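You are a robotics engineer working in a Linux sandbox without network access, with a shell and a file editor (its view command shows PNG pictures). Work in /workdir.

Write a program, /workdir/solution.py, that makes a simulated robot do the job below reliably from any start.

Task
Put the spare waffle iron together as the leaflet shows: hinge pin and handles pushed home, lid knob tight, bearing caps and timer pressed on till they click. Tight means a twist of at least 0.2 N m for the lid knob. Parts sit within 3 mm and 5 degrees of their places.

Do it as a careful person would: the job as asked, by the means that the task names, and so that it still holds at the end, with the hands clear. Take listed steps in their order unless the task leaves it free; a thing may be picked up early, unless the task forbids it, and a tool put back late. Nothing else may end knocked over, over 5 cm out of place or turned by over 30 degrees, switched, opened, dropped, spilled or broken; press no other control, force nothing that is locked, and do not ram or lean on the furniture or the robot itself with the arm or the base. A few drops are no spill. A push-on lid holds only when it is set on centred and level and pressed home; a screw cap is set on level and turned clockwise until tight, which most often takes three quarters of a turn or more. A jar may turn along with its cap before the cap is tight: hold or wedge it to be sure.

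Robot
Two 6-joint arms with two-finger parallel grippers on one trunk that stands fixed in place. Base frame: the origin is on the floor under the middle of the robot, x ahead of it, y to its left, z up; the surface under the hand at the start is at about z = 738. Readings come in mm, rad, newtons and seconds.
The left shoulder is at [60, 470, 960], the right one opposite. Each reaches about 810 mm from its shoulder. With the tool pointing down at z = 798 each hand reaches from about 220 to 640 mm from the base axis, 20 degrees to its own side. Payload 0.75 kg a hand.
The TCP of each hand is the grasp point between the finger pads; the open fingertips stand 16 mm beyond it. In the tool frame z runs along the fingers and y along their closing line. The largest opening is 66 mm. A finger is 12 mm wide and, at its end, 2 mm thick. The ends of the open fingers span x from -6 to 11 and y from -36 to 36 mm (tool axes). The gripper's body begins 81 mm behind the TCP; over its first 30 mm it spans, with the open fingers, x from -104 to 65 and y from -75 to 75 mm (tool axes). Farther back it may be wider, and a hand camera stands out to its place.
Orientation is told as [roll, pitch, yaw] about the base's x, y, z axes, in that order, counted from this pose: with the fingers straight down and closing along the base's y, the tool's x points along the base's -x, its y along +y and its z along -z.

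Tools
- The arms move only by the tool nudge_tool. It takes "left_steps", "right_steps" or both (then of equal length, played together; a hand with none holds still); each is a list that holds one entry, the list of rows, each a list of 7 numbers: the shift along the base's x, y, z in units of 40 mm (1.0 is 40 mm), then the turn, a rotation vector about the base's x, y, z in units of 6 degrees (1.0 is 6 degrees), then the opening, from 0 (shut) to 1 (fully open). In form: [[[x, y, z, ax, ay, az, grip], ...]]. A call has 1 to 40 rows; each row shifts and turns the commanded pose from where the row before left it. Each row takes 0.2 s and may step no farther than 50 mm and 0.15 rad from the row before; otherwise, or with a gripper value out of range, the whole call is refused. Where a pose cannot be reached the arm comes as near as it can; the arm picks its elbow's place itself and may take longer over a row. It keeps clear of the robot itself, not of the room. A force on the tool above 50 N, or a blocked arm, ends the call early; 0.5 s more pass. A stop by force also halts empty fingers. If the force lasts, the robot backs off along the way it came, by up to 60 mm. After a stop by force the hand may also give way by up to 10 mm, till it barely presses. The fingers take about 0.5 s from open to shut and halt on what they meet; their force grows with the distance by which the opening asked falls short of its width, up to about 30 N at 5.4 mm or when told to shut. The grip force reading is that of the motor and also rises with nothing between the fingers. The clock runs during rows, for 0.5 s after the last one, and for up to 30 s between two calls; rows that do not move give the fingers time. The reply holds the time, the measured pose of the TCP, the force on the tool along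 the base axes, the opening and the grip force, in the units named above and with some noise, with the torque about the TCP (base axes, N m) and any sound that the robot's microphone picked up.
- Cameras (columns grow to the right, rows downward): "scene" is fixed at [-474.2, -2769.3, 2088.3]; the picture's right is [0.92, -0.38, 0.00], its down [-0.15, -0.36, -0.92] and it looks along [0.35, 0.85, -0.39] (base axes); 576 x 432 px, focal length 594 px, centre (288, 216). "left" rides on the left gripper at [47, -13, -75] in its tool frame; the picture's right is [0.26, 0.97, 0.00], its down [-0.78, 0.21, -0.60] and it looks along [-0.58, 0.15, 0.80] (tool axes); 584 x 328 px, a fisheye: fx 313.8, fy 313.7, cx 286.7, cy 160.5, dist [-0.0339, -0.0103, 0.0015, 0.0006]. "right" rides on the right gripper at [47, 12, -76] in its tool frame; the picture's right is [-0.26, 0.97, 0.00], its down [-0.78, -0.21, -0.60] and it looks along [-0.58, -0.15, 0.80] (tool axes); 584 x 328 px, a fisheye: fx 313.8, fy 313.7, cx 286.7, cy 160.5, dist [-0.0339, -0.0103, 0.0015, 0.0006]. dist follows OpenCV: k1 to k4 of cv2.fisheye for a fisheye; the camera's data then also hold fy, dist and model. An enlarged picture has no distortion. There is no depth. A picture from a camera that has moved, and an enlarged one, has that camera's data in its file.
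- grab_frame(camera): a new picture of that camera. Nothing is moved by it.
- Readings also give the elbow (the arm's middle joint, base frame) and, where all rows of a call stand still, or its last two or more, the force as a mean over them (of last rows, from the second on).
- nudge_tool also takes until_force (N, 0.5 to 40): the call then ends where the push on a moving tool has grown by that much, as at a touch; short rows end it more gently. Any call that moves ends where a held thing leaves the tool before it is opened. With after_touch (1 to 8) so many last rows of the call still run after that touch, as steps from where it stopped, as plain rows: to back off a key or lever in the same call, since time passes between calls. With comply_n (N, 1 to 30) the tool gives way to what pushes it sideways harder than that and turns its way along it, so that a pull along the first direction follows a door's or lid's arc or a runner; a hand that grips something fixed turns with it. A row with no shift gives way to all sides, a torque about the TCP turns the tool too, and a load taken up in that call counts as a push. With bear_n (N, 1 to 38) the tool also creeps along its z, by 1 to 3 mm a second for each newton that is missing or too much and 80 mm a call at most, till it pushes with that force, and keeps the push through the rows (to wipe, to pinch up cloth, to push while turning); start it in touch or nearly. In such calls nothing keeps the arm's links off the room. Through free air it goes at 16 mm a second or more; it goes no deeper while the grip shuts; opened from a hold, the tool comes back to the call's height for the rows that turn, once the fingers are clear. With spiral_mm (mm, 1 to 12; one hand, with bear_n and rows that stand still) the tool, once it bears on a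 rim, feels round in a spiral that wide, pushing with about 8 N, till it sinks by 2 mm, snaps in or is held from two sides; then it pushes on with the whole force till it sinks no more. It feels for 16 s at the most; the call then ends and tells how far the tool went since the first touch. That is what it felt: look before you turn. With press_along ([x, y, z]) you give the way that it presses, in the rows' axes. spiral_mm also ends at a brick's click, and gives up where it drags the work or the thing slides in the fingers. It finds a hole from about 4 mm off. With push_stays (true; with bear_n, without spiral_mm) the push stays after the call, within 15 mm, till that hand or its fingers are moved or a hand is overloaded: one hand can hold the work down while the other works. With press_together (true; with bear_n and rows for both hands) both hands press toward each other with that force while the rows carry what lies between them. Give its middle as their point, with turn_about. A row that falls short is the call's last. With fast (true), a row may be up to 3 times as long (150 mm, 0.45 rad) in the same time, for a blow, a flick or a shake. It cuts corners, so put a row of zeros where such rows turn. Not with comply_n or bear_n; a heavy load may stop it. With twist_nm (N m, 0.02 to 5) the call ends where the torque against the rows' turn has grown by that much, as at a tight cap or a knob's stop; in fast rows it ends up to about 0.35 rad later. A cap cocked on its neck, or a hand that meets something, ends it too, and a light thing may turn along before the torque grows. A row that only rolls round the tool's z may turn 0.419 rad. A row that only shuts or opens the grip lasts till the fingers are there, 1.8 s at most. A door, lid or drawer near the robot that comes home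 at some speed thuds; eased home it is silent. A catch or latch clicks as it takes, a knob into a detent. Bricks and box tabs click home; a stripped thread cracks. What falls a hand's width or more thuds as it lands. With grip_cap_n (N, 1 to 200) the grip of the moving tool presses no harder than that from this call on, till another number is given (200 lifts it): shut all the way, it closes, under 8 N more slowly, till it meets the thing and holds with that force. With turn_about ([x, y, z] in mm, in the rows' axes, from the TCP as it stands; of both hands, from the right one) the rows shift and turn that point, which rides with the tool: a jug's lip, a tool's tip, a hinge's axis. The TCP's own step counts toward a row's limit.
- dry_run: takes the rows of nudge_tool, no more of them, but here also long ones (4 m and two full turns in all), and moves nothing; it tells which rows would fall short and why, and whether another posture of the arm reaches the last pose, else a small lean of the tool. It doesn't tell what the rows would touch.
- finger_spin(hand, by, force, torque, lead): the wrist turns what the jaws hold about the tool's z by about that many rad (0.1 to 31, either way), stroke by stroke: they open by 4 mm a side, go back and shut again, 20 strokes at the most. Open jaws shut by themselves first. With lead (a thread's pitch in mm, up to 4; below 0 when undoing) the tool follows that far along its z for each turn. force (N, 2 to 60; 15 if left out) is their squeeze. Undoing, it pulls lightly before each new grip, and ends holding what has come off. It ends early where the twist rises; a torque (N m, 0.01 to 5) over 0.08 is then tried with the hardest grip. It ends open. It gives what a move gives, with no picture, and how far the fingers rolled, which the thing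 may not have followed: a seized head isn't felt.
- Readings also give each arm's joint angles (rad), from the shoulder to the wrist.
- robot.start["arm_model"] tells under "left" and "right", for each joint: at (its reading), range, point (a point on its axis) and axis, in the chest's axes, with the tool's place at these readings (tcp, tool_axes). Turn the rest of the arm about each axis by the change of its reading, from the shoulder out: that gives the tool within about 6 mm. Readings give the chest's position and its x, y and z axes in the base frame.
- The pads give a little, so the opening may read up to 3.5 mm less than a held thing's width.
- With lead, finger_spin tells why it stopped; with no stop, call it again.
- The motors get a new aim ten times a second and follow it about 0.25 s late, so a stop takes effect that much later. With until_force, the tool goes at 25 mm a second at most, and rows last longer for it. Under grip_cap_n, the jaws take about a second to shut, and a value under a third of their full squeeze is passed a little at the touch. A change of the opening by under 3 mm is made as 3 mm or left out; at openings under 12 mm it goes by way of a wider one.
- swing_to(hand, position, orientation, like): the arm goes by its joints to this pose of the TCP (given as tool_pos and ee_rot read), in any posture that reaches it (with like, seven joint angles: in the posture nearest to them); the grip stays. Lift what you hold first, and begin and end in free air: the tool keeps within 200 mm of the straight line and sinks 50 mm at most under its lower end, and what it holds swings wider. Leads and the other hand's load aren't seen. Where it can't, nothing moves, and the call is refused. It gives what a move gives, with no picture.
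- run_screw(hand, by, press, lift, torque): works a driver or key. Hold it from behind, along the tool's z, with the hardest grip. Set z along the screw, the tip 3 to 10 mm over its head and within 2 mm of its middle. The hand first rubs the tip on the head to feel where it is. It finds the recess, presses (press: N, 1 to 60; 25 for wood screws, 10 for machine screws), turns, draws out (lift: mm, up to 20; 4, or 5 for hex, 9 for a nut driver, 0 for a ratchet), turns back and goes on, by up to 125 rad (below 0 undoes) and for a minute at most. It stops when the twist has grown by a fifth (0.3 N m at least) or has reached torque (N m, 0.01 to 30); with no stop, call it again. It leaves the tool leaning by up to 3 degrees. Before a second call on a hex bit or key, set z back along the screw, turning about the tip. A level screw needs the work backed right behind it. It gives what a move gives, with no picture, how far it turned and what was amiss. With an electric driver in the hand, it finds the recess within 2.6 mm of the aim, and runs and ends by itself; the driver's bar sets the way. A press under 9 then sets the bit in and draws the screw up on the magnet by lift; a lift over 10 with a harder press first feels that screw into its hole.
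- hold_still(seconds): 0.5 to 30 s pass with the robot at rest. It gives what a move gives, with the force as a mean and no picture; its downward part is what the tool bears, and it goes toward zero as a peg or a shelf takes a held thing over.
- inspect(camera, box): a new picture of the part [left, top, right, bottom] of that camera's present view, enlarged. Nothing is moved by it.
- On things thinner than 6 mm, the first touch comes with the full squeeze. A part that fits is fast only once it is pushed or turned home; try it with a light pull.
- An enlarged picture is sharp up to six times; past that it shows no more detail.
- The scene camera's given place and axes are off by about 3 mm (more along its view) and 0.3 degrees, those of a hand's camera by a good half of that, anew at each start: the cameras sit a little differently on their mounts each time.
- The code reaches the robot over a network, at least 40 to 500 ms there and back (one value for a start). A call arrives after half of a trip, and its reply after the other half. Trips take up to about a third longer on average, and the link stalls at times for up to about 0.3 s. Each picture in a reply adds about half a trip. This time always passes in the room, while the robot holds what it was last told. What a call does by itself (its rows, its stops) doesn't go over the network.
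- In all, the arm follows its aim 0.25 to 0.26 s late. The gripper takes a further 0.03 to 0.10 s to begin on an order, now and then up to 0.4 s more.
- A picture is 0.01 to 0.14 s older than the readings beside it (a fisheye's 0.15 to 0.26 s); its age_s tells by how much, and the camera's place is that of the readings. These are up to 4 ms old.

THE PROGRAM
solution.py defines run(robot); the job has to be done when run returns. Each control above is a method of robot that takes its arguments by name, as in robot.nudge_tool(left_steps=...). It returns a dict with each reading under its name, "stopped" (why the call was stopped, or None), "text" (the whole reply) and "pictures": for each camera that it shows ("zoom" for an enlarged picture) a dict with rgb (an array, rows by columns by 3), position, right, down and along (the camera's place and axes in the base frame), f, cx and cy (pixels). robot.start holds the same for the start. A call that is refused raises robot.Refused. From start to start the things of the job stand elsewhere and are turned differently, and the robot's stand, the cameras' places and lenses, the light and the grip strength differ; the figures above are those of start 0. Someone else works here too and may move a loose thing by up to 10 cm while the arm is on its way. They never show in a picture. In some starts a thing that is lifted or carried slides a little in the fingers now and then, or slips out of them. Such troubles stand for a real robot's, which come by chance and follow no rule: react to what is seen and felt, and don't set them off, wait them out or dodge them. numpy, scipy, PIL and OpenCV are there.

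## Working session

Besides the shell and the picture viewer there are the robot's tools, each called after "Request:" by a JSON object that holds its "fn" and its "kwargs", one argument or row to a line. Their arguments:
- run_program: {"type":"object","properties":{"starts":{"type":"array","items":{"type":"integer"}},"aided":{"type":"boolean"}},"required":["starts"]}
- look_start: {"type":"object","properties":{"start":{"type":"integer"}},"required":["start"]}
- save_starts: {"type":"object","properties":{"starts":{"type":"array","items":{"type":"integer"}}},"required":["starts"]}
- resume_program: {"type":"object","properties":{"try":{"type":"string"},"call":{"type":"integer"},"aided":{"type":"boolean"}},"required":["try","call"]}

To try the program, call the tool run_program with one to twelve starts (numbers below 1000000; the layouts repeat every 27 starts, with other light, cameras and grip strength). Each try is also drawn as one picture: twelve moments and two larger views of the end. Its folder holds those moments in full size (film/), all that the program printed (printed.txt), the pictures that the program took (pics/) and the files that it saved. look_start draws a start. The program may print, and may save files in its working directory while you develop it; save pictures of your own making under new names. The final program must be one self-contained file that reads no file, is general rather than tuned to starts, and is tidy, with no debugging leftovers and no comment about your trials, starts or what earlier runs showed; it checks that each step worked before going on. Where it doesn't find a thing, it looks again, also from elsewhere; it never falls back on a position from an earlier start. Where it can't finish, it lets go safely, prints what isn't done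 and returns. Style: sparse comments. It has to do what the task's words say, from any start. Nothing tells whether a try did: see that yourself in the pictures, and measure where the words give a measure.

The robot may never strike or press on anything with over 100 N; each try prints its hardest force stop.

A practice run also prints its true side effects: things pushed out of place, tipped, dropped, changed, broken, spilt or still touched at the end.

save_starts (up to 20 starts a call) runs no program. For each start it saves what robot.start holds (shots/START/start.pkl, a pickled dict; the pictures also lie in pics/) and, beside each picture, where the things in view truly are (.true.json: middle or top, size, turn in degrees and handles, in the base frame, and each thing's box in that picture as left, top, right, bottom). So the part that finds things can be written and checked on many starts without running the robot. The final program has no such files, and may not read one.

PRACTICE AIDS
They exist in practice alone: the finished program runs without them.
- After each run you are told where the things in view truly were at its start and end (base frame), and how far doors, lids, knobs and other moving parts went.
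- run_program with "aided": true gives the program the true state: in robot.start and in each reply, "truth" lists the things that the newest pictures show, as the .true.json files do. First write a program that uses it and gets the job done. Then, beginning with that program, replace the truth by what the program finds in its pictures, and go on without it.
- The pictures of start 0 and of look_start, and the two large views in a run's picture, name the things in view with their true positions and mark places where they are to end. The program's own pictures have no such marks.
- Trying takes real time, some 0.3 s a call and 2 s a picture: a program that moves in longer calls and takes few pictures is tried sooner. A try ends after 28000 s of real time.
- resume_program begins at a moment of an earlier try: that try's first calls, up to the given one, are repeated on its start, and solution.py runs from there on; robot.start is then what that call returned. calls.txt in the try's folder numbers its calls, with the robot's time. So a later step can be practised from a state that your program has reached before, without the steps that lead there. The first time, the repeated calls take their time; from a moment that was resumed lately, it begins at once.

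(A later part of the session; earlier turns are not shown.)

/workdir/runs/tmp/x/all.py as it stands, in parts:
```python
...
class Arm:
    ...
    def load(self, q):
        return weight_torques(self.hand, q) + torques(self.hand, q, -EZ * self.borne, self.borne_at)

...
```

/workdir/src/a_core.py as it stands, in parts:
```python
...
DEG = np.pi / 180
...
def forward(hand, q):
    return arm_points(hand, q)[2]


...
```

```bash
cd /workdir; for x in "22 712" "6 1212" "12 1127"; do set -- $x; echo "-- $1"; grep -B420 -A150 "^TROUBLE c$2" runs/044_start$1/out.txt | grep -E "REPORT|take|held|!!|TROUBLE" | cut -c1-135 | tail -17; done
```

```text
-- 22
   held w22.9 (1.1 0.0 -2.7 | 0.8 0.7 0.3)
   REPORT c638 handle vs seat (41.4 -0.5 0.2 | -0.2 0.0 -0.3) truth [382.0, -393.0, 875.0] z[864.0, 885.0] yaw -89.0
   REPORT c646 handle vs seat (22.6 0.1 0.1 | -0.1 0.0 -0.2) truth [383.0, -374.0, 875.0] z[864.0, 885.0] yaw -89.0
   REPORT c658 handle vs seat (1.2 0.9 0.2 | 0.2 -0.1 0.1) truth [383.0, -353.0, 875.0] z[865.0, 885.0] yaw -89.0
   REPORT c664 handle vs seat (1.4 0.8 0.1 | 0.2 -0.8 0.1) truth [383.0, -353.0, 875.0] z[865.0, 885.0] yaw -89.0
   REPORT c670 handle vs seat (1.6 0.0 0.1 | -0.2 -0.5 -0.1) truth [382.0, -353.0, 875.0] z[865.0, 885.0] yaw -89.0
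   REPORT c676 handle vs seat (1.6 0.5 -0.0 | 0.5 -0.7 -0.1) truth [382.0, -353.0, 875.0] z[865.0, 885.0] yaw -89.0
   REPORT c694 handle vs seat (2.0 0.8 -0.6 | 0.0 0.2 0.2) truth [382.0, -353.0, 875.0] z[865.0, 885.0] yaw -89.0
   REPORT c712 handle vs seat (2.0 0.5 -0.5 | 0.1 0.1 0.0) truth [382.0, -353.0, 875.0] z[865.0, 885.0] yaw -89.0
TROUBLE c712 Trouble('the handle is not home') | <lambda> do_step fit_handle push_home
   REPORT c716 handle vs seat (0.6 -0.3 -0.4 | 0.4 -0.1 -0.3) truth [382.0, -353.0, 875.0] z[865.0, 885.0] yaw -89.0
   REPORT c778 eared grid vs seat (0.9 -0.3 5.0 | 0.3 0.1 -0.1) truth [379.0, -133.0, 877.0] z[863.0, 890.0] yaw -89.0
   REPORT c788 eared grid vs seat (-0.1 0.8 -0.1 | -0.5 0.2 -0.2) truth [380.0, -132.0, 872.0] z[858.0, 886.0] yaw -89.0
   REPORT c791 eared grid vs seat (-0.0 0.7 -0.1 | -0.5 0.2 -0.3) truth [380.0, -132.0, 872.0] z[858.0, 885.0] yaw -89.0
   REPORT c798 eared grid vs seat (-0.3 0.7 0.3 | 0.0 0.1 -0.6) truth [380.0, -132.0, 872.0] z[859.0, 884.0] yaw -89.0
== take bossed grid left c823 r 591 tilt 30 slant 0
   held w21.5 (-0.0 0.0 0.8 | 0.1 -0.3 -0.0)
-- 6
   REPORT c1175 lid knob vs seat (0.6 0.2 0.7 | -0.8 -1.7 0.8) truth [363.0, -132.0, 932.0] z[921.0, 942.0] yaw 55.0
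   REPORT c1183 lid knob vs seat (1.1 0.3 0.5 | -0.2 -1.7 0.9) truth [361.0, -133.0, 931.0] z[920.0, 942.0] yaw 177.0
   REPORT c1191 lid knob vs seat (1.3 0.3 0.7 | -0.1 -1.6 1.1) truth [360.0, -133.0, 931.0] z[920.0, 942.0] yaw 154.0
   REPORT c1199 lid knob vs seat (1.5 0.4 0.4 | 0.1 -1.4 1.2) truth [360.0, -132.0, 931.0] z[920.0, 942.0] yaw 110.0
   REPORT c1207 lid knob vs seat (1.8 0.3 0.4 | -0.1 -1.4 1.5) truth [360.0, -133.0, 931.0] z[920.0, 941.0] yaw 60.0
   REPORT c1212 lid knob vs seat (2.4 -0.8 -0.2 | -0.5 -0.7 2.0) truth [362.0, -134.0, 931.0] z[920.0, 941.0] yaw 63.0
TROUBLE c1212 Trouble('the lid knob does not get tight') | <lambda> do_step fit_knob
   !! call 1227 nudge_tool {'stopped': 'stopped in row 14 (right hand): the torque grew by the amount asked; the commanded pose is now 
   REPORT c1234 lid knob vs seat (2.2 -0.7 -0.2 | -0.4 -0.8 2.1) truth [361.0, -134.0, 930.0] z[920.0, 941.0] yaw -45.0
   REPORT c1239 lid knob vs seat (2.0 -0.8 -0.3 | -0.4 -0.4 1.9) truth [361.0, -134.0, 930.0] z[920.0, 941.0] yaw -45.0
== take timer right c1239 r 412 tilt 0 slant 0
   held w35.1 (-0.3 0.1 -0.2 | 0.6 1.7 0.1)
   REPORT c1273 timer vs seat (0.0 0.1 4.5 | 0.2 0.1 -0.4) truth [354.0, -191.0, 935.0] z[925.0, 946.0] yaw -97.0
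   REPORT c1279 timer vs seat (0.4 0.3 4.7 | 0.7 -0.1 -0.3) truth [354.0, -192.0, 935.0] z[925.0, 946.0] yaw -97.0
   !! call 1291 nudge_tool {'heard': 'snap'}
== take handle right c1315 r 629 tilt 20 slant 35
   held w24.8 (0.0 -0.2 -1.4 | -3.2 -0.5 7.2)
-- 12
   held w28.7 (-0.1 -0.1 -0.9 | 0.4 -0.6 0.0)
   REPORT c1082 lid knob vs seat (0.4 0.4 5.8 | -0.9 -0.3 0.1) truth [382.0, -133.0, 933.0] z[922.0, 944.0] yaw 8.0
   REPORT c1087 lid knob vs seat (0.3 -0.3 4.9 | -0.6 0.1 0.0) truth [381.0, -133.0, 933.0] z[922.0, 943.0] yaw 8.0
   !! call 1102 nudge_tool {'stopped': 'stopped in row 3 (right hand): the torque grew by the amount asked; the commanded pose is now t
   REPORT c1121 lid knob vs seat (0.1 0.1 4.8 | -0.4 0.5 0.1) truth [379.0, -122.0, 933.0] z[923.0, 944.0] yaw -42.0
TROUBLE c1127 Trouble('the fingers missed the lid knob') | <lambda> do_step fit_knob turn_knob stroke
   REPORT c1148 lid knob vs seat (0.5 -0.3 3.8 | -1.0 0.1 0.2) truth [380.0, -123.0, 932.0] z[921.0, 942.0] yaw 17.0
   REPORT c1156 lid knob vs seat (0.6 -0.4 2.9 | -1.8 -0.3 0.4) truth [380.0, -123.0, 931.0] z[920.0, 941.0] yaw 80.0
   REPORT c1164 lid knob vs seat (0.6 -0.5 1.8 | -1.8 -0.5 0.6) truth [380.0, -124.0, 930.0] z[919.0, 940.0] yaw 144.0
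   REPORT c1172 lid knob vs seat (0.7 -0.7 0.7 | -1.8 -0.4 0.7) truth [380.0, -123.0, 929.0] z[918.0, 939.0] yaw -153.0
   !! call 1179 nudge_tool {'stopped': 'stopped in row 29 (right hand): the torque grew by the amount asked; the commanded pose is now 
   REPORT c1186 lid knob vs seat (0.6 -0.6 0.3 | -1.7 -0.3 0.5) truth [380.0, -123.0, 928.0] z[917.0, 938.0] yaw -13.0
   REPORT c1191 lid knob vs seat (0.1 -0.9 0.0 | -0.7 0.5 0.6) truth [380.0, -123.0, 928.0] z[917.0, 938.0] yaw -13.0
== take timer right c1191 r 487 tilt 0 slant 0
   held w35.1 (0.9 0.2 0.4 | 0.0 1.1 0.1)
   REPORT c1223 timer vs seat (0.1 0.2 3.8 | 0.9 -0.0 -0.1) truth [383.0, -182.0, 932.0] z[922.0, 942.0] yaw -88.0
   REPORT c1229 timer vs seat (0.4 0.2 4.1 | 1.2 -2.3 -0.5) truth [383.0, -182.0, 932.0] z[922.0, 942.0] yaw -88.0
```

```bash
cd /workdir; cat > tmp/m2.py <<'E'
import pickle, sys, numpy as np
exec(open('src/a_core.py').read())
np.set_printoptions(suppress=True, precision=2, linewidth=220)
run, a, b = sys.argv[1], int(sys.argv[2]), int(sys.argv[3])
for m in pickle.load(open(f'runs/{run}/moves.pkl','rb')):
    if a <= m['n'] <= b and m['hand']=='right':
        T = forward(m['hand'], m['q'])
        print(m['n'], 'q6 %.0f lag6 %.1f'%(m['q'][5]/DEG,(m['aim']-m['q'])[5]/DEG), 'tcp', T[:3,3].round(1), 'f', m['force'].round(), 'M', m['moment'])
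E
python tmp/m2.py 044_start6 1168 1198; python tmp/m2.py 044_start6 1223 1233;  python tmp/m2.py 044_start12 1098 1127 | awk 'NR<8||NR%2==0||NR>22'; grep -E "v11(21|20|19) " runs/044_start12/out.txt | cut -c1-130
```

```text
1168 q6 -110 lag6 0.6 tcp [ 364.7 -130.7  943.5] f [ -6. -12.  -7.] M [ 0.61 -0.32  0.03]
1169 q6 -107 lag6 0.3 tcp [ 365.  -130.7  943.5] f [ 0. -5. -3.] M [0.08 0.17 0.07]
1170 q6 -104 lag6 0.6 tcp [ 365.2 -130.8  943.5] f [ 1. -6. -3.] M [ 0.15 -0.07  0.09]
1171 q6 -101 lag6 0.6 tcp [ 365.3 -130.1  943.6] f [-1. -7. -5.] M [ 0.43 -0.37  0.12]
1172 q6 -98 lag6 0.5 tcp [ 365.3 -131.2  943.3] f [ 5. -1. -7.] M [ 0.48 -0.45  0.07]
1173 q6 -95 lag6 0.5 tcp [ 365.3 -131.3  943.3] f [ 9.  4. -4.] M [ 0.5  -0.3   0.04]
1174 q6 -95 lag6 -0.1 tcp [ 365.2 -131.4  943.3] f [ 7.  3. -5.] M [ 0.33 -0.36  0.  ]
1176 q6 -95 lag6 -0.3 tcp [ 355.5 -121.4  947.3] f [ 7.  7. -3.] M [-0.17 -0.01  0.03]
1177 q6 -147 lag6 -2.5 tcp [ 344.  -122.3  951. ] f [-3. -3.  2.] M [-0.07 -0.28 -0.37]
1178 q6 -147 lag6 -0.1 tcp [ 354.1 -125.4  947.8] f [-7. -8.  0.] M [-0.18  0.29 -0.03]
1179 q6 -148 lag6 -0.4 tcp [ 355.6 -125.3  947.5] f [-7. -8. -0.] M [-0.16  0.29 -0.08]
1180 q6 -148 lag6 -0.1 tcp [ 355.2 -125.   947.5] f [-4. -4.  1.] M [ 0.01 -0.17  0.04]
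1181 q6 -148 lag6 -0.4 tcp [ 358.8 -129.8  947.1] f [-1. -3.  5.] M [-0.3   0.28 -0.03]
1182 q6 149 lag6 0.3 tcp [ 359.8 -132.2  946.7] f [ 3. -4. -2.] M [ 0.   -0.17 -0.04]
1184 q6 149 lag6 0.2 tcp [ 352.5 -125.2  946.5] f [ 1. -3. -2.] M [-0.18  0.1   0.02]
1185 q6 -148 lag6 -1.3 tcp [ 347.7 -124.6  948. ] f [ 0. -2.  4.] M [-0.31  0.21 -0.15]
1186 q6 -148 lag6 -0.3 tcp [ 352.8 -124.   946. ] f [1. 2. 4.] M [-0.17  0.28 -0.04]
1187 q6 -149 lag6 -0.3 tcp [ 352.7 -124.1  945.6] f [-4. -5.  0.] M [ 0.29 -0.11 -0.02]
1188 q6 -150 lag6 -0.2 tcp [ 352.1 -124.2  945.5] f [-4. -4.  0.] M [ 0.3  -0.11 -0.03]
1189 q6 -149 lag6 -0.3 tcp [ 357.2 -130.5  945.1] f [ 1. -1.  6.] M [-0.35  0.2  -0.12]
1190 q6 149 lag6 0.2 tcp [ 358.2 -133.9  944. ] f [ 6. -2. -2.] M [-0.12  0.07  0.04]
1192 q6 149 lag6 -0.2 tcp [ 351.1 -127.   944.2] f [ 5.  0. -1.] M [-0.25  0.17 -0.01]
1193 q6 -148 lag6 -1.2 tcp [ 344.3 -124.7  945.5] f [2. 1. 3.] M [ 0.06 -0.02 -0.16]
1194 q6 -148 lag6 -0.6 tcp [ 350.6 -124.3  944.1] f [2. 3. 4.] M [-0.18  0.25 -0.09]
1195 q6 -149 lag6 -0.3 tcp [ 350.3 -124.9  942.9] f [-0.  1.  1.] M [-0.3   0.07  0.04]
1196 q6 -150 lag6 -0.6 tcp [ 350.8 -124.4  943.5] f [-3. -4. -1.] M [-0.16  0.31 -0.07]
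1197 q6 -150 lag6 -0.3 tcp [ 356.8 -130.7  943. ] f [-3. -6. -0.] M [-0.41  0.03 -0.04]
1198 q6 149 lag6 0.1 tcp [ 358.5 -133.6  942.2] f [ 6. -3. -1.] M [0.38 0.   0.02]
1223 q6 -149 lag6 -0.2 tcp [ 360.  -130.8  940.3] f [-3. -2. -5.] M [ 0.11 -0.27  0.03]
1224 q6 -150 lag6 -0.1 tcp [ 360.7 -130.   941.6] f [ 5.  6. -3.] M [-0.29  0.11  0.02]
1225 q6 -150 lag6 -0.2 tcp [ 360.7 -130.   941.6] f [ 6.  7. -2.] M [-0.33  0.15  0.02]
1226 q6 -150 lag6 -0.2 tcp [ 360.9 -130.3  941.6] f [ 4.  5. -0.] M [-0.09 -0.23 -0.03]
1227 q6 -50 lag6 -0.1 tcp [ 360.8 -129.6  941.4] f [-1.  0. -0.] M [-0.06 -0.18 -0.38]
1228 q6 -50 lag6 3.1 tcp [ 360.7 -130.4  941.3] f [-0.  0.  0.] M [ 0.55 -0.23  0.03]
1229 q6 -49 lag6 5.1 tcp [ 360.3 -130.2  941.3] f [-1. -3.  0.] M [ 0.36 -0.15  0.38]
1230 q6 -46 lag6 5.4 tcp [ 360.3 -130.1  941.3] f [ 4.  4. -0.] M [-0.27  0.23  0.53]
1232 q6 -41 lag6 3.9 tcp [ 360.2 -129.9  941.3] f [-4. -6.  0.] M [ 0.09 -0.09  0.66]
1233 q6 -42 lag6 0.1 tcp [ 360.3 -130.   941.3] f [-4. -4.  0.] M [-0.33  0.02  0.01]
1098 q6 -151 lag6 1.5 tcp [ 379.8 -133.4  939.1] f [-8. -8. -2.] M [ 0.22 -0.12 -0.03]
1099 q6 -151 lag6 1.6 tcp [ 380.1 -134.6  939.2] f [-8. -8. -1.] M [ 0.1  -0.26  0.04]
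1100 q6 -151 lag6 1.6 tcp [ 379.  -133.6  939.4] f [-8. -8. -2.] M [ 0.2  -0.22 -0.02]
1101 q6 -151 lag6 1.5 tcp [ 379.4 -133.7  939.3] f [-6. -6. -0.] M [-0.13 -0.03  0.02]
1102 q6 -149 lag6 -0.6 tcp [ 378.4 -134.8  938.4] f [-6. -6. -5.] M [ 0.71 -0.04 -0.06]
1104 q6 -146 lag6 0.1 tcp [ 378.2 -123.8  937.3] f [ -6. -21.   3.] M [ 0.05 -0.17  0.  ]
1105 q6 -143 lag6 0.1 tcp [ 377.8 -123.7  937.3] f [ -4. -18.  -3.] M [ 0.21 -0.15 -0.1 ]
1106 q6 -140 lag6 0.0 tcp [ 377.2 -123.4  937.3] f [ -1. -15.  -5.] M [ 0.08 -0.18 -0.04]
1108 q6 -134 lag6 0.1 tcp [ 376.6 -123.3  937.4] f [ -1. -15.  -6.] M [ 0.04 -0.23 -0.03]
1110 q6 -129 lag6 0.4 tcp [ 376.1 -123.1  937.4] f [ -2. -16.  -6.] M [ 0.03 -0.27 -0.03]
1112 q6 -123 lag6 0.2 tcp [ 375.5 -122.8  937.6] f [ -4. -17.  -7.] M [ 0.09 -0.24 -0.02]
1114 q6 -116 lag6 0.0 tcp [ 375.6 -122.2  938.1] f [ -4. -17.  -9.] M [ 0.06 -0.28  0.02]
1116 q6 -111 lag6 0.3 tcp [ 375.5 -121.9  938.1] f [  2. -11.  -6.] M [-0.18 -0.03 -0.03]
1118 q6 -105 lag6 0.5 tcp [ 375.7 -121.5  938.1] f [  1. -12.  -6.] M [-0.16 -0.11  0.07]
1120 q6 -102 lag6 -0.3 tcp [ 375.9 -121.2  938.2] f [  1. -12.  -6.] M [-0.07 -0.08 -0.06]
1122 q6 -102 lag6 0.2 tcp [352.1 -95.9 942.9] f [-2. -4. -3.] M [-0.11  0.01 -0.01]
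1123 q6 -149 lag6 -0.2 tcp [323.7 -61.2 946.9] f [ 0. -0. -2.] M [ 0.15 -0.2  -0.01]
1124 q6 -155 lag6 -0.2 tcp [348.2 -83.8 935.3] f [-7. -8. -2.] M [ 0.13  0.02 -0.01]
1125 q6 -160 lag6 -0.2 tcp [349.  -84.7 934.9] f [ 6.  8. -3.] M [ 0.27 -0.15 -0.06]
1126 q6 -165 lag6 0.0 tcp [348.7 -85.9 934.9] f [ 2.  3. -5.] M [ 0.29 -0.12 -0.04]
1127 q6 -165 lag6 -0.1 tcp [349.2 -86.2 936.2] f [ 0.  1. -5.] M [ 0.28 -0.14 -0.02]
    v1121 l lid           BAD m0.42 n373 s19.1 d(-4.0 0.6 -0.9 | 0.3 0.4 0.9) err [  4.92 -12.66   1.79] -1.1
    v1121 l housing       BAD m0.43 n115 s 6.9 d(-0.4 1.3 1.0 | -0.3 0.1 0.3) err [  4.17 -10.45   0.85] -1.1
    v1121 l lid           ok  m0.68 n360 s18.4 d(-12.6 -0.9 1.1 | 0.4 -0.3 0.3) err [ 3.84 -1.68  1.83] -0.9
    v1121 l housing       ok  m0.77 n 71 s 6.4 d(1.4 0.7 0.4 | 0.0 -0.0 0.3) err [ 3.95 -0.96  0.93] -0.6
    v1121 l hinge pin     ok  m0.84 n 26 s 2.1 d(-0.1 -0.1 -0.3 | 0.8 -0.0 -0.8) err [ 4.41 -1.54  0.25] -1.8
    v1121 l drip pan      ok  m0.85 n 19 s 0.7 d(-0.0 -0.4 -0.1 | 0.1 0.0 -0.3) err [ 3.73 -0.67 -2.  ] 0.5
    v1121 l lid knob      ok  m0.61 n 56 s 1.6 d(-0.0 0.6 -0.6 | 0.1 1.1 -0.0) err [ 4.26 -1.96 -0.57] 0.0
    v1121 l frame         ok  m0.77 n 15 s 4.5 d(0.0 0.6 -0.1 | 0.0 0.0 0.0) err [ 4.7  -1.18 -1.08] -0.3
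    v1121 l eared grid    ok  m0.89 n 17 s 0.7 d(0.2 -0.0 0.0 | 0.3 0.1 -0.5) err [ 3.63 -0.9   1.06] -0.2
```

```bash
cd /workdir && wc -l src/*.py && cat src/f_arm.py && cat src/d_parts.py
```

```text
   218 src/a_core.py
   182 src/b_shape.py
   113 src/c_edge.py
   167 src/d_parts.py
    52 src/dev_kin.py
   177 src/dev_log.py
    82 src/dev_min.py
   170 src/e_belief.py
   222 src/f_arm.py
   151 src/g_find.py
   351 src/h_world.py
   305 src/i_survey.py
   344 src/j_hands.py
   265 src/k_table.py
   263 src/l_fit.py
   263 src/l_pair.py
   320 src/m_job.py
  3645 total


# ---------------------------------------------------------------- the arms

DRAG, DRAG_BY_LOAD = vec(0.1, 0.27, 0.1, 0.14, 0.15, 0.14) * DEG, vec(0, 0.06, 0.06, 0, 0, 0) * DEG
GIVE = vec(0.88, 0.23, 0.23, 0.85, 0.9, 3.0) * DEG
SAG = vec(0, 0.65, 0.6, 0, 0, 0)
EASE, STRAIN, STRENGTH = 10.0, 10.5, 11.0
Q_MID = vec(0.5, 0.3, 1.5, 0, 1.2, 0)
DRIFT = spread(0.45, 0.45, 0.45, 0.08, 0.08, 0.08)
FINGER = np.array([(-1.6, 0, 16), (8.5, 0, 16), (8.5, 1.3, 16), (-1.6, 1.3, 16), (18, 5, -34), (18, 25, -34),
                   (-29, 7, -60), (-29, 25, -60), (18, 7, -60), (18, 25, -60)])
KNUCKLE = np.array([(21 + 11 * np.cos(a), y, 11 * np.sin(a) - 46) for a in np.arange(12) * np.pi / 6 for y in (5, 26)]
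                   + [(x, y, -66) for x in (-28, 24) for y in (6, 30)])


def corners(x, y, z):
    return np.array([(a, b, c) for a in x for b in y for c in z], float)


def crust(points, step):
    """Points all over the convex hull of some corners."""
    found = []
    for a, b, c in points[ConvexHull(points).simplices]:
        n = int(1.5 * np.linalg.norm([b - a, c - a, c - b], axis=1).max() / step) + 1
        i, j = np.nonzero(np.add.outer(np.arange(n + 1), np.arange(n + 1)) <= n)
        found.append(a + np.outer(i / n, b - a) + np.outer(j / n, c - a))
    return thinned(np.vstack(found), step)


JAW = [FINGER, KNUCKLE, corners((-26, 22), (5, 40), (-95, -64))]
PALM = [corners((-30, 25), pm(63), (-102, -74)), corners(pm(28), pm(32), (-220, -100)),
        corners((-112, -58), pm(22), (-137, -92)), corners((-60, -28), pm(20), (-137, -105)),
        corners((25, 66), pm(26), (-102, -64))]
JAW_POINTS = np.vstack([crust(FINGER, 3.0)[crust(FINGER, 3.0)[:, 2] > -15]] + [crust(P, 9.0) for P in JAW])
PALM_POINTS = np.vstack([crust(P, 18.0) for P in PALM])
JAW_SOLIDS, PALM_SOLIDS = [hull(P) for P in JAW], [hull(P) for P in PALM]


def hand_points(width):
    jaw = JAW_POINTS + EY * width / 2
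    return np.vstack([jaw, jaw * (1, -1, 1), PALM_POINTS])


def hand_shape(width):
    s = Shape(1)
    for body in PALM_SOLIDS:
        s.solid(body)
    for body in JAW_SOLIDS:
        for k in BOTH:
            s.solid(Convex(body.n * (1, k, 1), body.d + body.n[:, 1] * width / 2))
    return s


def finger_edges(width):
    s = Shape(1.5)
    for k in BOTH:
        back, front, outer, heel, brow = [(x, k * (y + width / 2), z) for x, y, z in (
            (-1.62, -0.13, 16), (8.45, -0.13, 16), (8.45, 1.14, 16), (-23.5, 5.94, -45), (15.65, 18.96, -22))]
        s.line(front, back, (0, -k, 0), EZ, weight=3)
        s.line(back, heel, (0, -k, 0), (-1, 0, 0.15))
        s.line(outer, brow, (0, k, 0.4), (1, 0, 0.25))
    return s.done()


def from_platform(P):
    """Distances from the slab that carries the arms."""
    return np.linalg.norm(np.maximum(P[:, ::2] - (178, 838), 0), axis=1)


def from_body(hand, T):
    P = apply(T, PALM_POINTS)
    return min(from_platform(P).min(), np.linalg.norm((P - shoulder(hand))[:, :2], axis=1).min() - 35)


def read_pose(reply, hand):
    roll, pitch, yaw = reply[hand + "_ee_rot"]
    return pose(reply[hand + "_tool_pos"], rz(yaw) @ ry(pitch) @ rx(roll) @ DOWN)


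class Arm:
    """One arm: where its tool truly is, and the rows that bring it somewhere in spite of play and sag."""

    def __init__(self, hand, start, belief):
        self.hand, self.belief = hand, belief
        self.errors = np.zeros(36)
        deviation = np.r_[vec(1.5, 0.6, 0.6, 3.5, 2.5, 4) * DEG, np.full(6, 0.25 * DEG),
                          vec(0, 0.03, 0.08, 0.3, 0.3, 0) * DEG, 5, 5, 5, np.full(3, 0.35 * DEG),
                          0.8, 0.8, 0.8, np.full(3, 0.1 * DEG), np.sqrt(np.diag(DRIFT))]
        belief.add(self, np.diag(deviation ** 2))
        self.held = self.hold = self.touching = self.eased = self.watched = self.q = None
        self.borne, self.borne_at, self.slipped = 0.0, np.zeros(3), False
        self.grip, self.bias, self.side, self.pushing = 1.0, np.zeros(6), np.zeros(6), np.zeros(3)
        self.note(start)
        self.lose_track()
        self.given_mount = inv(read_pose(start, hand)) @ Camera(start["pictures"][hand]).T
        self.lens = Camera(start["pictures"][hand])
        self.eye = Body(belief, self, self.given_mount, spread(1.8, 1.8, 1.8, 0.17, 0.17, 0.17))
        self.fingers = Body(belief, self, np.eye(4), np.zeros((6, 6)))

    def note(self, reply):
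        q = np.delete(np.array(reply[self.hand + "_joint angles"], float), 2)
        finer = joints_for(self.hand, read_pose(reply, self.hand))
        if finer is not None and np.abs(finer - q).max() < 0.004:
            q = finer
        if self.q is not None:
            far, turned = gap(forward(self.hand, q), forward(self.hand, self.q))
            kept = np.exp(-far / 200 - turned / 1.5)
            self.errors[30:] *= kept
            self.belief.fade(slice(self.at.stop - 6, self.at.stop), kept, (1 - kept ** 2) * DRIFT)
        self.q = self.last = q
        self.width = reply[self.hand + "_gripper_width"]
        self.force = np.array(reply.get(self.hand + "_mean force", reply[self.hand + "_contact_force"]))

    def has_hold(self):
        return not self.slipped and self.width > max(self.hold.width - 6, 0.4 * self.hold.width)

    def load(self, q):
        return weight_torques(self.hand, q) + torques(self.hand, q, -EZ * self.borne, self.borne_at)

    def effort(self, q, weight):
        """The torque on the shoulder with a weight in the hand."""
        return weight_torques(self.hand, q)[1] + torques(self.hand, q, -EZ * weight)[1]

    def _offsets(self, q):
        e = self.errors
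        return e[:6] + e[6:12] * (q - Q_MID) + e[12:18] * self.load(q)

    def _ends(self):
        S = pose(shoulder(self.hand))
        return S @ screw(self.errors[18:24]) @ inv(S), screw(self.errors[24:30] + self.errors[30:])

    def pose(self, q=None):
        q = self.q if q is None else q
        base, tool = self._ends()
        return base @ forward(self.hand, q + self._offsets(q)) @ tool

    def joints(self, T, margin=0.05):
        """The readings at which the tool truly is at T, or None."""
        base, tool = self._ends()
        q = joints_for(self.hand, inv(base) @ T @ inv(tool))
        if q is None or margin and T[0, 3] < 420 and from_body(self.hand, T) < 12:
            return None
        q = q - self._offsets(q - self.errors[:6])
        inside = np.all(q > Q_LOW + margin) and np.all(q < Q_HIGH - margin)
        return q if inside and q[2] > 0.3 + margin and q[4] > 0.15 + margin else None

    def slopes(self):
        axes, points, T = arm_axes(self.hand, self.q + self._offsets(self.q))
        J = np.vstack([(np.cross(axes, T[:3, 3] - points) @ T[:3, :3]).T, (axes @ T[:3, :3]).T])
        G = np.zeros((6, len(self.belief.P)))
        G[:, self.at] = np.hstack([J, J * (self.q - Q_MID), J * self.load(self.q),
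                                   adjoint(inv(T) @ pose(shoulder(self.hand))), np.eye(6), np.eye(6)])
        return G

    def shift(self, dx):
        self.errors = self.errors + dx

    def sag(self, q):
        return GIVE * (self.load(q) - (1 - SAG) * weight_torques(self.hand, q))

    def drag(self, q):
        """How far friction lets each joint trail its aim."""
        return DRAG + DRAG_BY_LOAD * np.abs(self.load(q))

    def softness(self, way):
        """How far the tool gives along a direction, in mm for each newton."""
        return 1000 * GIVE @ torques(self.hand, self.q, way) ** 2

    def rows(self, path, push=None):
        """Rows for a list of joint readings; push is a force that the tool is to exert at the end."""
        rows, self.eased = [], None
        for k, q in enumerate(path):
            drag = self.drag(q)
            self.side = np.clip(self.side + (q - self.last) / (0.04 * DEG + 0.1 * drag), -1, 1)
            self.aim = q - self.sag(q) - self.bias + self.side * drag
            if push is not None:
                self.aim = self.aim + GIVE * torques(self.hand, q, push[k])
            rows += self.rows_to(forward(self.hand, self.aim))
            self.last = q
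        return rows

    def rows_to(self, T):
        shift = T[:3, 3] - self.command[:3, 3]
        turn = rotvec(T[:3, :3] @ self.command[:3, :3].T)
        n = int(max(np.linalg.norm(shift) / 48, np.linalg.norm(turn) / 0.145)) + 1
        self.command = T
        return [[*map(float, shift / 40 / n), *map(float, turn / (6 * DEG) / n), self.grip]] * n

    def still(self, count):
        return [[0.0] * 6 + [self.grip]] * count

    def learn(self):
        """After a move through free air: correct the sag by where the joints came to rest."""
        off, drag = self.q - self.aim - self.sag(self.q) - self.bias, self.drag(self.q)
        sliding = np.abs(self.side) > 0.9
        beyond = off - np.clip(off, -drag, drag)
        self.bias += np.where(sliding, 0.5 * (off + self.side * drag + beyond), beyond)
        self.side = np.clip(-(self.q - self.aim - self.sag(self.q) - self.bias) / drag, -1, 1)

    def lose_track(self):
        """After a stop or a seeking move the robot's own aim lies about where the arm is."""
        self.side[:] = 0
        self.aim = self.q - self.sag(self.q) - self.bias
        self.command, self.in_step = forward(self.hand, self.aim), False

    def limbs(self, q=None):
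        elbow, wrist, _ = arm_points(self.hand, self.q if q is None else q)
        return np.vstack([np.linspace(shoulder(self.hand), elbow, 6)[2:], np.linspace(elbow, wrist, 9)[1:]])

    def mask(self, view):
        covered = np.zeros(view.free.shape, np.uint8)
        back = inv(self.eye.local)
        for k in BOTH:
            for piece in (FINGER, KNUCKLE):
                P = apply(back, (piece + EY * self.width / 2) * (1, k, 1))
                P = P[P[:, 2] > 1]
                rim = P[ConvexHull(P[:, :2] / P[:, 2:]).vertices]
                rim = np.concatenate([np.linspace(rim[i - 1], rim[i], 8) for i in range(len(rim))])
                cv2.fillPoly(covered, [np.clip(view.cam.pixels(rim), -9000, 9000).round().astype(np.int32)], 1)
        grow = 2 * int(1.5 + view.cam.f[0] / 300) + 1
        view.free = (cv2.dilate(covered, np.ones((grow, grow))) == 0) & (view.rgb.max(2) > 0)


# ---------------------------------------------------------------- the parts, in mm from the middle of their foot

BOTH = (-1, 1)


def frame_shape(s):
    s.box(pm(170), pm(105), (2, 17.6), r=3)
    s.prism(rectangle(pm(105.5), pm(95.5)), (17.6, 20.5), caps=(INNER, CREASE), sides=False)
    s.prism(rectangle(pm(101.5), pm(91.5))[::-1], (17.6, 20.5), caps=(INNER, CREASE), sides=False)
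    s.solid(cuboid(pm(105.5), pm(95.5), (17.6, 20.5)), cuboid(pm(101.5), pm(91.5), (0, 50)))
    for x in (-150, 150):
        s.box(pm(14.8, x), pm(27.7), (17.6, 104), r=0.8, caps=(INNER, CREASE), solid=False)
        s.solid(cuboid(pm(14.8, x), pm(27.7), (17.6, 104)), cuboid(pm(8.2, x), pm(12.2), (90, 120)), r=1)
        s.prism(rectangle(pm(7, x), pm(11))[::-1], (90, 102.8), caps=(None, CREASE), sides=False)
        s.prism(rectangle(pm(8.2, x), pm(12.2))[::-1], (90, 104), caps=(None, CREASE), sides=False)
    s.patch(pm(22, 140), pm(20, -71.7), 18.1)
    s.ring(4, 19, (1, 0), (0, 1), centre=(-140, -72))


def pan_shape(s):
    for k in BOTH:
        for a, b, out in (((k * 100, -80), (k * 100, 80), k * EX), ((-90, k * 90), (90, k * 90), k * EY)):
            c, d = a - 2 * out[:2], b - 2 * out[:2]
            s.line((*a, 16.3), (*b, 16.3), out, EZ)
            s.line((*c, 16.3), (*d, 16.3), -out, EZ)
            s.line((*a, 0), (*b, 0), out, -EZ, r=3)
            s.line((*c, 2), (*d, 2), -out, EZ, INNER)
        s.box(pm(22), pm(1.5, k * 88.5), (17, 32))
    s.solid(cuboid(pm(100), pm(90), (0, 16.3)), cuboid(pm(98), pm(88), (2, 50)), r=2)


def block_shape(s):
    half = [(19, 12), (19, 38.5), (17.5, 40), (12.9, 40), (11.4, 38.5), (11.4, 28)]
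    s.prism(half + [(-y, z) for y, z in half[::-1]], pm(12), "x")
    s.box(pm(6.5), pm(10.5), (0, 12), caps=(CREASE, None))
    s.solid(cuboid(pm(12), pm(19), (12, 28)))
    for k in BOTH:
        s.solid(hull([(x, k * y, z) for x in pm(12) for y, z in half]))


def knuckle(s, y, z, keep):
    s.rod(9, y, (z, -116), "y")
    for end, k in zip(y, BOTH):
        s.ring(9, end, (1, 0), (0, k), centre=(z, -116), axis="y", keep=keep)
        s.ring(4.6, end, (-1, 0), (0, k), centre=(z, -116), axis="y")


def housing_shape(s):
    for radius, k in ((95, 1), (89.5, -1)):
        s.ring(radius, 26, (k, 0), (0, 1), keep=lambda P: np.abs(P[:, 0]) > 0.19)
    s.ring(95, 0.8, (1, 0), (0, -1), r=3)
    s.ring(88, 4, (-1, 0), (0, 1), INNER)
    s.rod(95, (3, 26), solid=False)
    s.solid(drum(95, (0, 26)), drum(89.5, (4, 99)), r=2)
    s.box((-168, -94), pm(11), (14.3, 26), skip=(1,))
    s.box((94, 180), pm(11), (14.3, 26), skip=(3,))
    s.box((180, 250), pm(7), (15, 25), skip=(3,))
    for k in BOTH:
        for j in BOTH:
            s.line((j * 15.7, k * 88.5, 26), (j * 15.7, k * 93.5, 26), (-j, 0, 0), EZ)
        knuckle(s, pm(5.8, k * 21.8), 40, lambda P: P[:, 2] > -0.6)
        s.box((-121.5, -93), pm(5.5, k * 21.5), (15.5, 25), skip=(1,))


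def cap_shape(s):
    s.box(pm(15.4), pm(24.4), (28, 36.2), r=1.5)
    for k in BOTH:
        s.box(pm(15.5), pm(5.55, k * 18.95), (0, 28), caps=(CREASE, None), solid=False, skip=(1 - k,))
        s.solid(cuboid(pm(15.5), pm(5.55, k * 18.95), (0, 28)), cuboid(pm(12.5), pm(19.5), (-5, 50)))
        for j in BOTH:
            s.line((j * 15.5, k * 13.4, 1), (j * 15.5, k * 13.4, 28), (j, 0, 0), (0, -k, 0))
            s.line((j * 12.5, k * 13.4, 1), (j * 12.5, k * 13.4, 28), (-j, 0, 0), (0, -k, 0))


def handle_shape(s):
    s.prism(rectangle(pm(12), (0, 20)), (-36.8, 29.5), "x")
    s.solid(cuboid((-36.8, 29.5), pm(12), (0, 20)), cuboid((-50, 20), pm(8), pm(6.1, 10)))
    s.box((29.5, 37), pm(12), (0, 20), r=2, skip=(3,))
    s.prism(rectangle(pm(8), pm(6.1, 10))[::-1], (-35.4, 20), "x", caps=(CREASE, None), sides=False)


def eared_shape(s):
    s.ring(87, 25, (1, 0), (0, 1), keep=lambda P: np.abs(P[:, 0]) > 0.16)
    s.ring(81.1, 25, (-1, 0), (0, 1))
    s.ring(87, 0, (1, 0), (0, -1), r=1)
    s.rod(87, (2, 25), solid=False)
    s.solid(drum(87, (0, 25)), drum(81.1, (10, 99)), r=1)
    for k in BOTH:
        s.box(pm(14), pm(14, k * 101), (13.2, 25), skip=(1 - k,))
    for i in range(-3, 4):
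        for j in range(-3, 4):
            if i * i + j * j <= 9:
                s.box(pm(6.15, i * 23), pm(6.15, j * 23), (10, 18), caps=(None, CREASE), sides=False)


def bossed_shape(s):
    s.ring(86.8, 15.2, (1, 0), (0, 1), r=1)
    s.ring(87, 6, (1, 0), (0, -1), r=1)
    s.rod(87, (7, 14), solid=False)
    s.solid(drum(87, (6, 15.2)), r=1.5)
    for radius, foot, top in ((11, 15.4, 37.3), (3.5, 37.4, 57.6)):
        s.rod(radius, (foot, top))
        s.ring(radius, top, (1, 0), (0, 1), r=0.6)
        s.ring(radius, foot, (1, 0), (0, 1), INNER)


def lid_shape(s):
    s.ring(94.4, 0, (1, 0), (0, -1))
    s.rod(95, (0.6, 24.7))
    s.ring(95, 24.7, (1, 0), (1, 1))
    s.ring(84, 34.4, (1, 1), (0.1, 1))
    s.solid(drum(84, (0, 34.4)))
    s.ring(4.5, 35, (-1, 0), (0, 1))
    s.box((40.5, 75), pm(11.7), (35, 46), caps=(None, CREASE))
    s.box((96, 250), pm(7.1), (17, 27), skip=(3,))
    knuckle(s, pm(15), 10, lambda P: P[:, 0] < 0.5)
    s.box((-110.4, -94), pm(15), (8, 19.5), skip=(1,))


def pin_shape(s):
    s.box(pm(10), (-45, -15), (0, 20), r=2)
    s.rod(4, (-15, 44.5), (10, 0), "y")
    s.ring(4, 44.5, (1, 0), (0, 1), centre=(10, 0), axis="y", r=0.5)


def knob_shape(s):
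    s.rod(15, (6.2, 18.6))
    s.ring(15, 18.6, (1, 0), (1, 1))
    s.ring(13.3, 21, (1, 1), (0, 1))
    s.ring(15, 6.2, (1, 0), (1, -1))
    s.solid(drum(13.3, (6, 21)))


def timer_shape(s):
    s.box(pm(24), pm(18), (10, 19.5), r=2)
    s.box(pm(24), pm(18), (0, 10), caps=(CREASE, None))
    s.patch(pm(19), (-1.4, 14.4), 19.7)
    s.ring(4.5, 20.5, (1, 0), (0, 1), centre=(0, -9.4))


class Kind:
    """turns: how many ways round it looks the same (0: any); centre: of its weight; weight: about, in N."""

    def __init__(self, name, draw, step, turns, centre, weight):
        self.name, self.turns, self.centre, self.weight = name, turns, vec(*centre), weight
        self.shape = Shape(step)
        draw(self.shape)
        self.shape.done()
        self.skin = self.shape.skin(3.0)
        self.coarse = thinned(self.skin, 9.0)
        self.field = 2.2 * self.shape.size + 80


FRAME = Kind("frame", frame_shape, 2.5, 1, (0, 0, 20), 12)
PAN = Kind("drip pan", pan_shape, 3, 2, (0, 0, 4), 2.3)
BLOCK = Kind("bearing block", block_shape, 1.5, 2, (0, 0, 21), 0.2)
HOUSING = Kind("housing", housing_shape, 2.5, 1, (8, 0, 12), 5.5)
CAP = Kind("bearing cap", cap_shape, 1.5, 2, (0, 0, 22), 0.2)
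HANDLE = Kind("handle", handle_shape, 1.5, 1, (2, 0, 10), 0.2)
EARED = Kind("eared grid", eared_shape, 3, 2, (0, 0, 10), 3.2)
BOSSED = Kind("bossed grid", bossed_shape, 2.5, 0, (0, 0, 10), 2.5)
LID = Kind("lid", lid_shape, 2.5, 1, (12, 0, 22), 5.5)
PIN = Kind("hinge pin", pin_shape, 1.5, 1, (0, -18, 10), 0.3)
KNOB = Kind("lid knob", knob_shape, 1.5, 0, (0, 0, 12), 0.1)
TIMER = Kind("timer", timer_shape, 1.5, 1, (0, 0, 12), 0.2)
```

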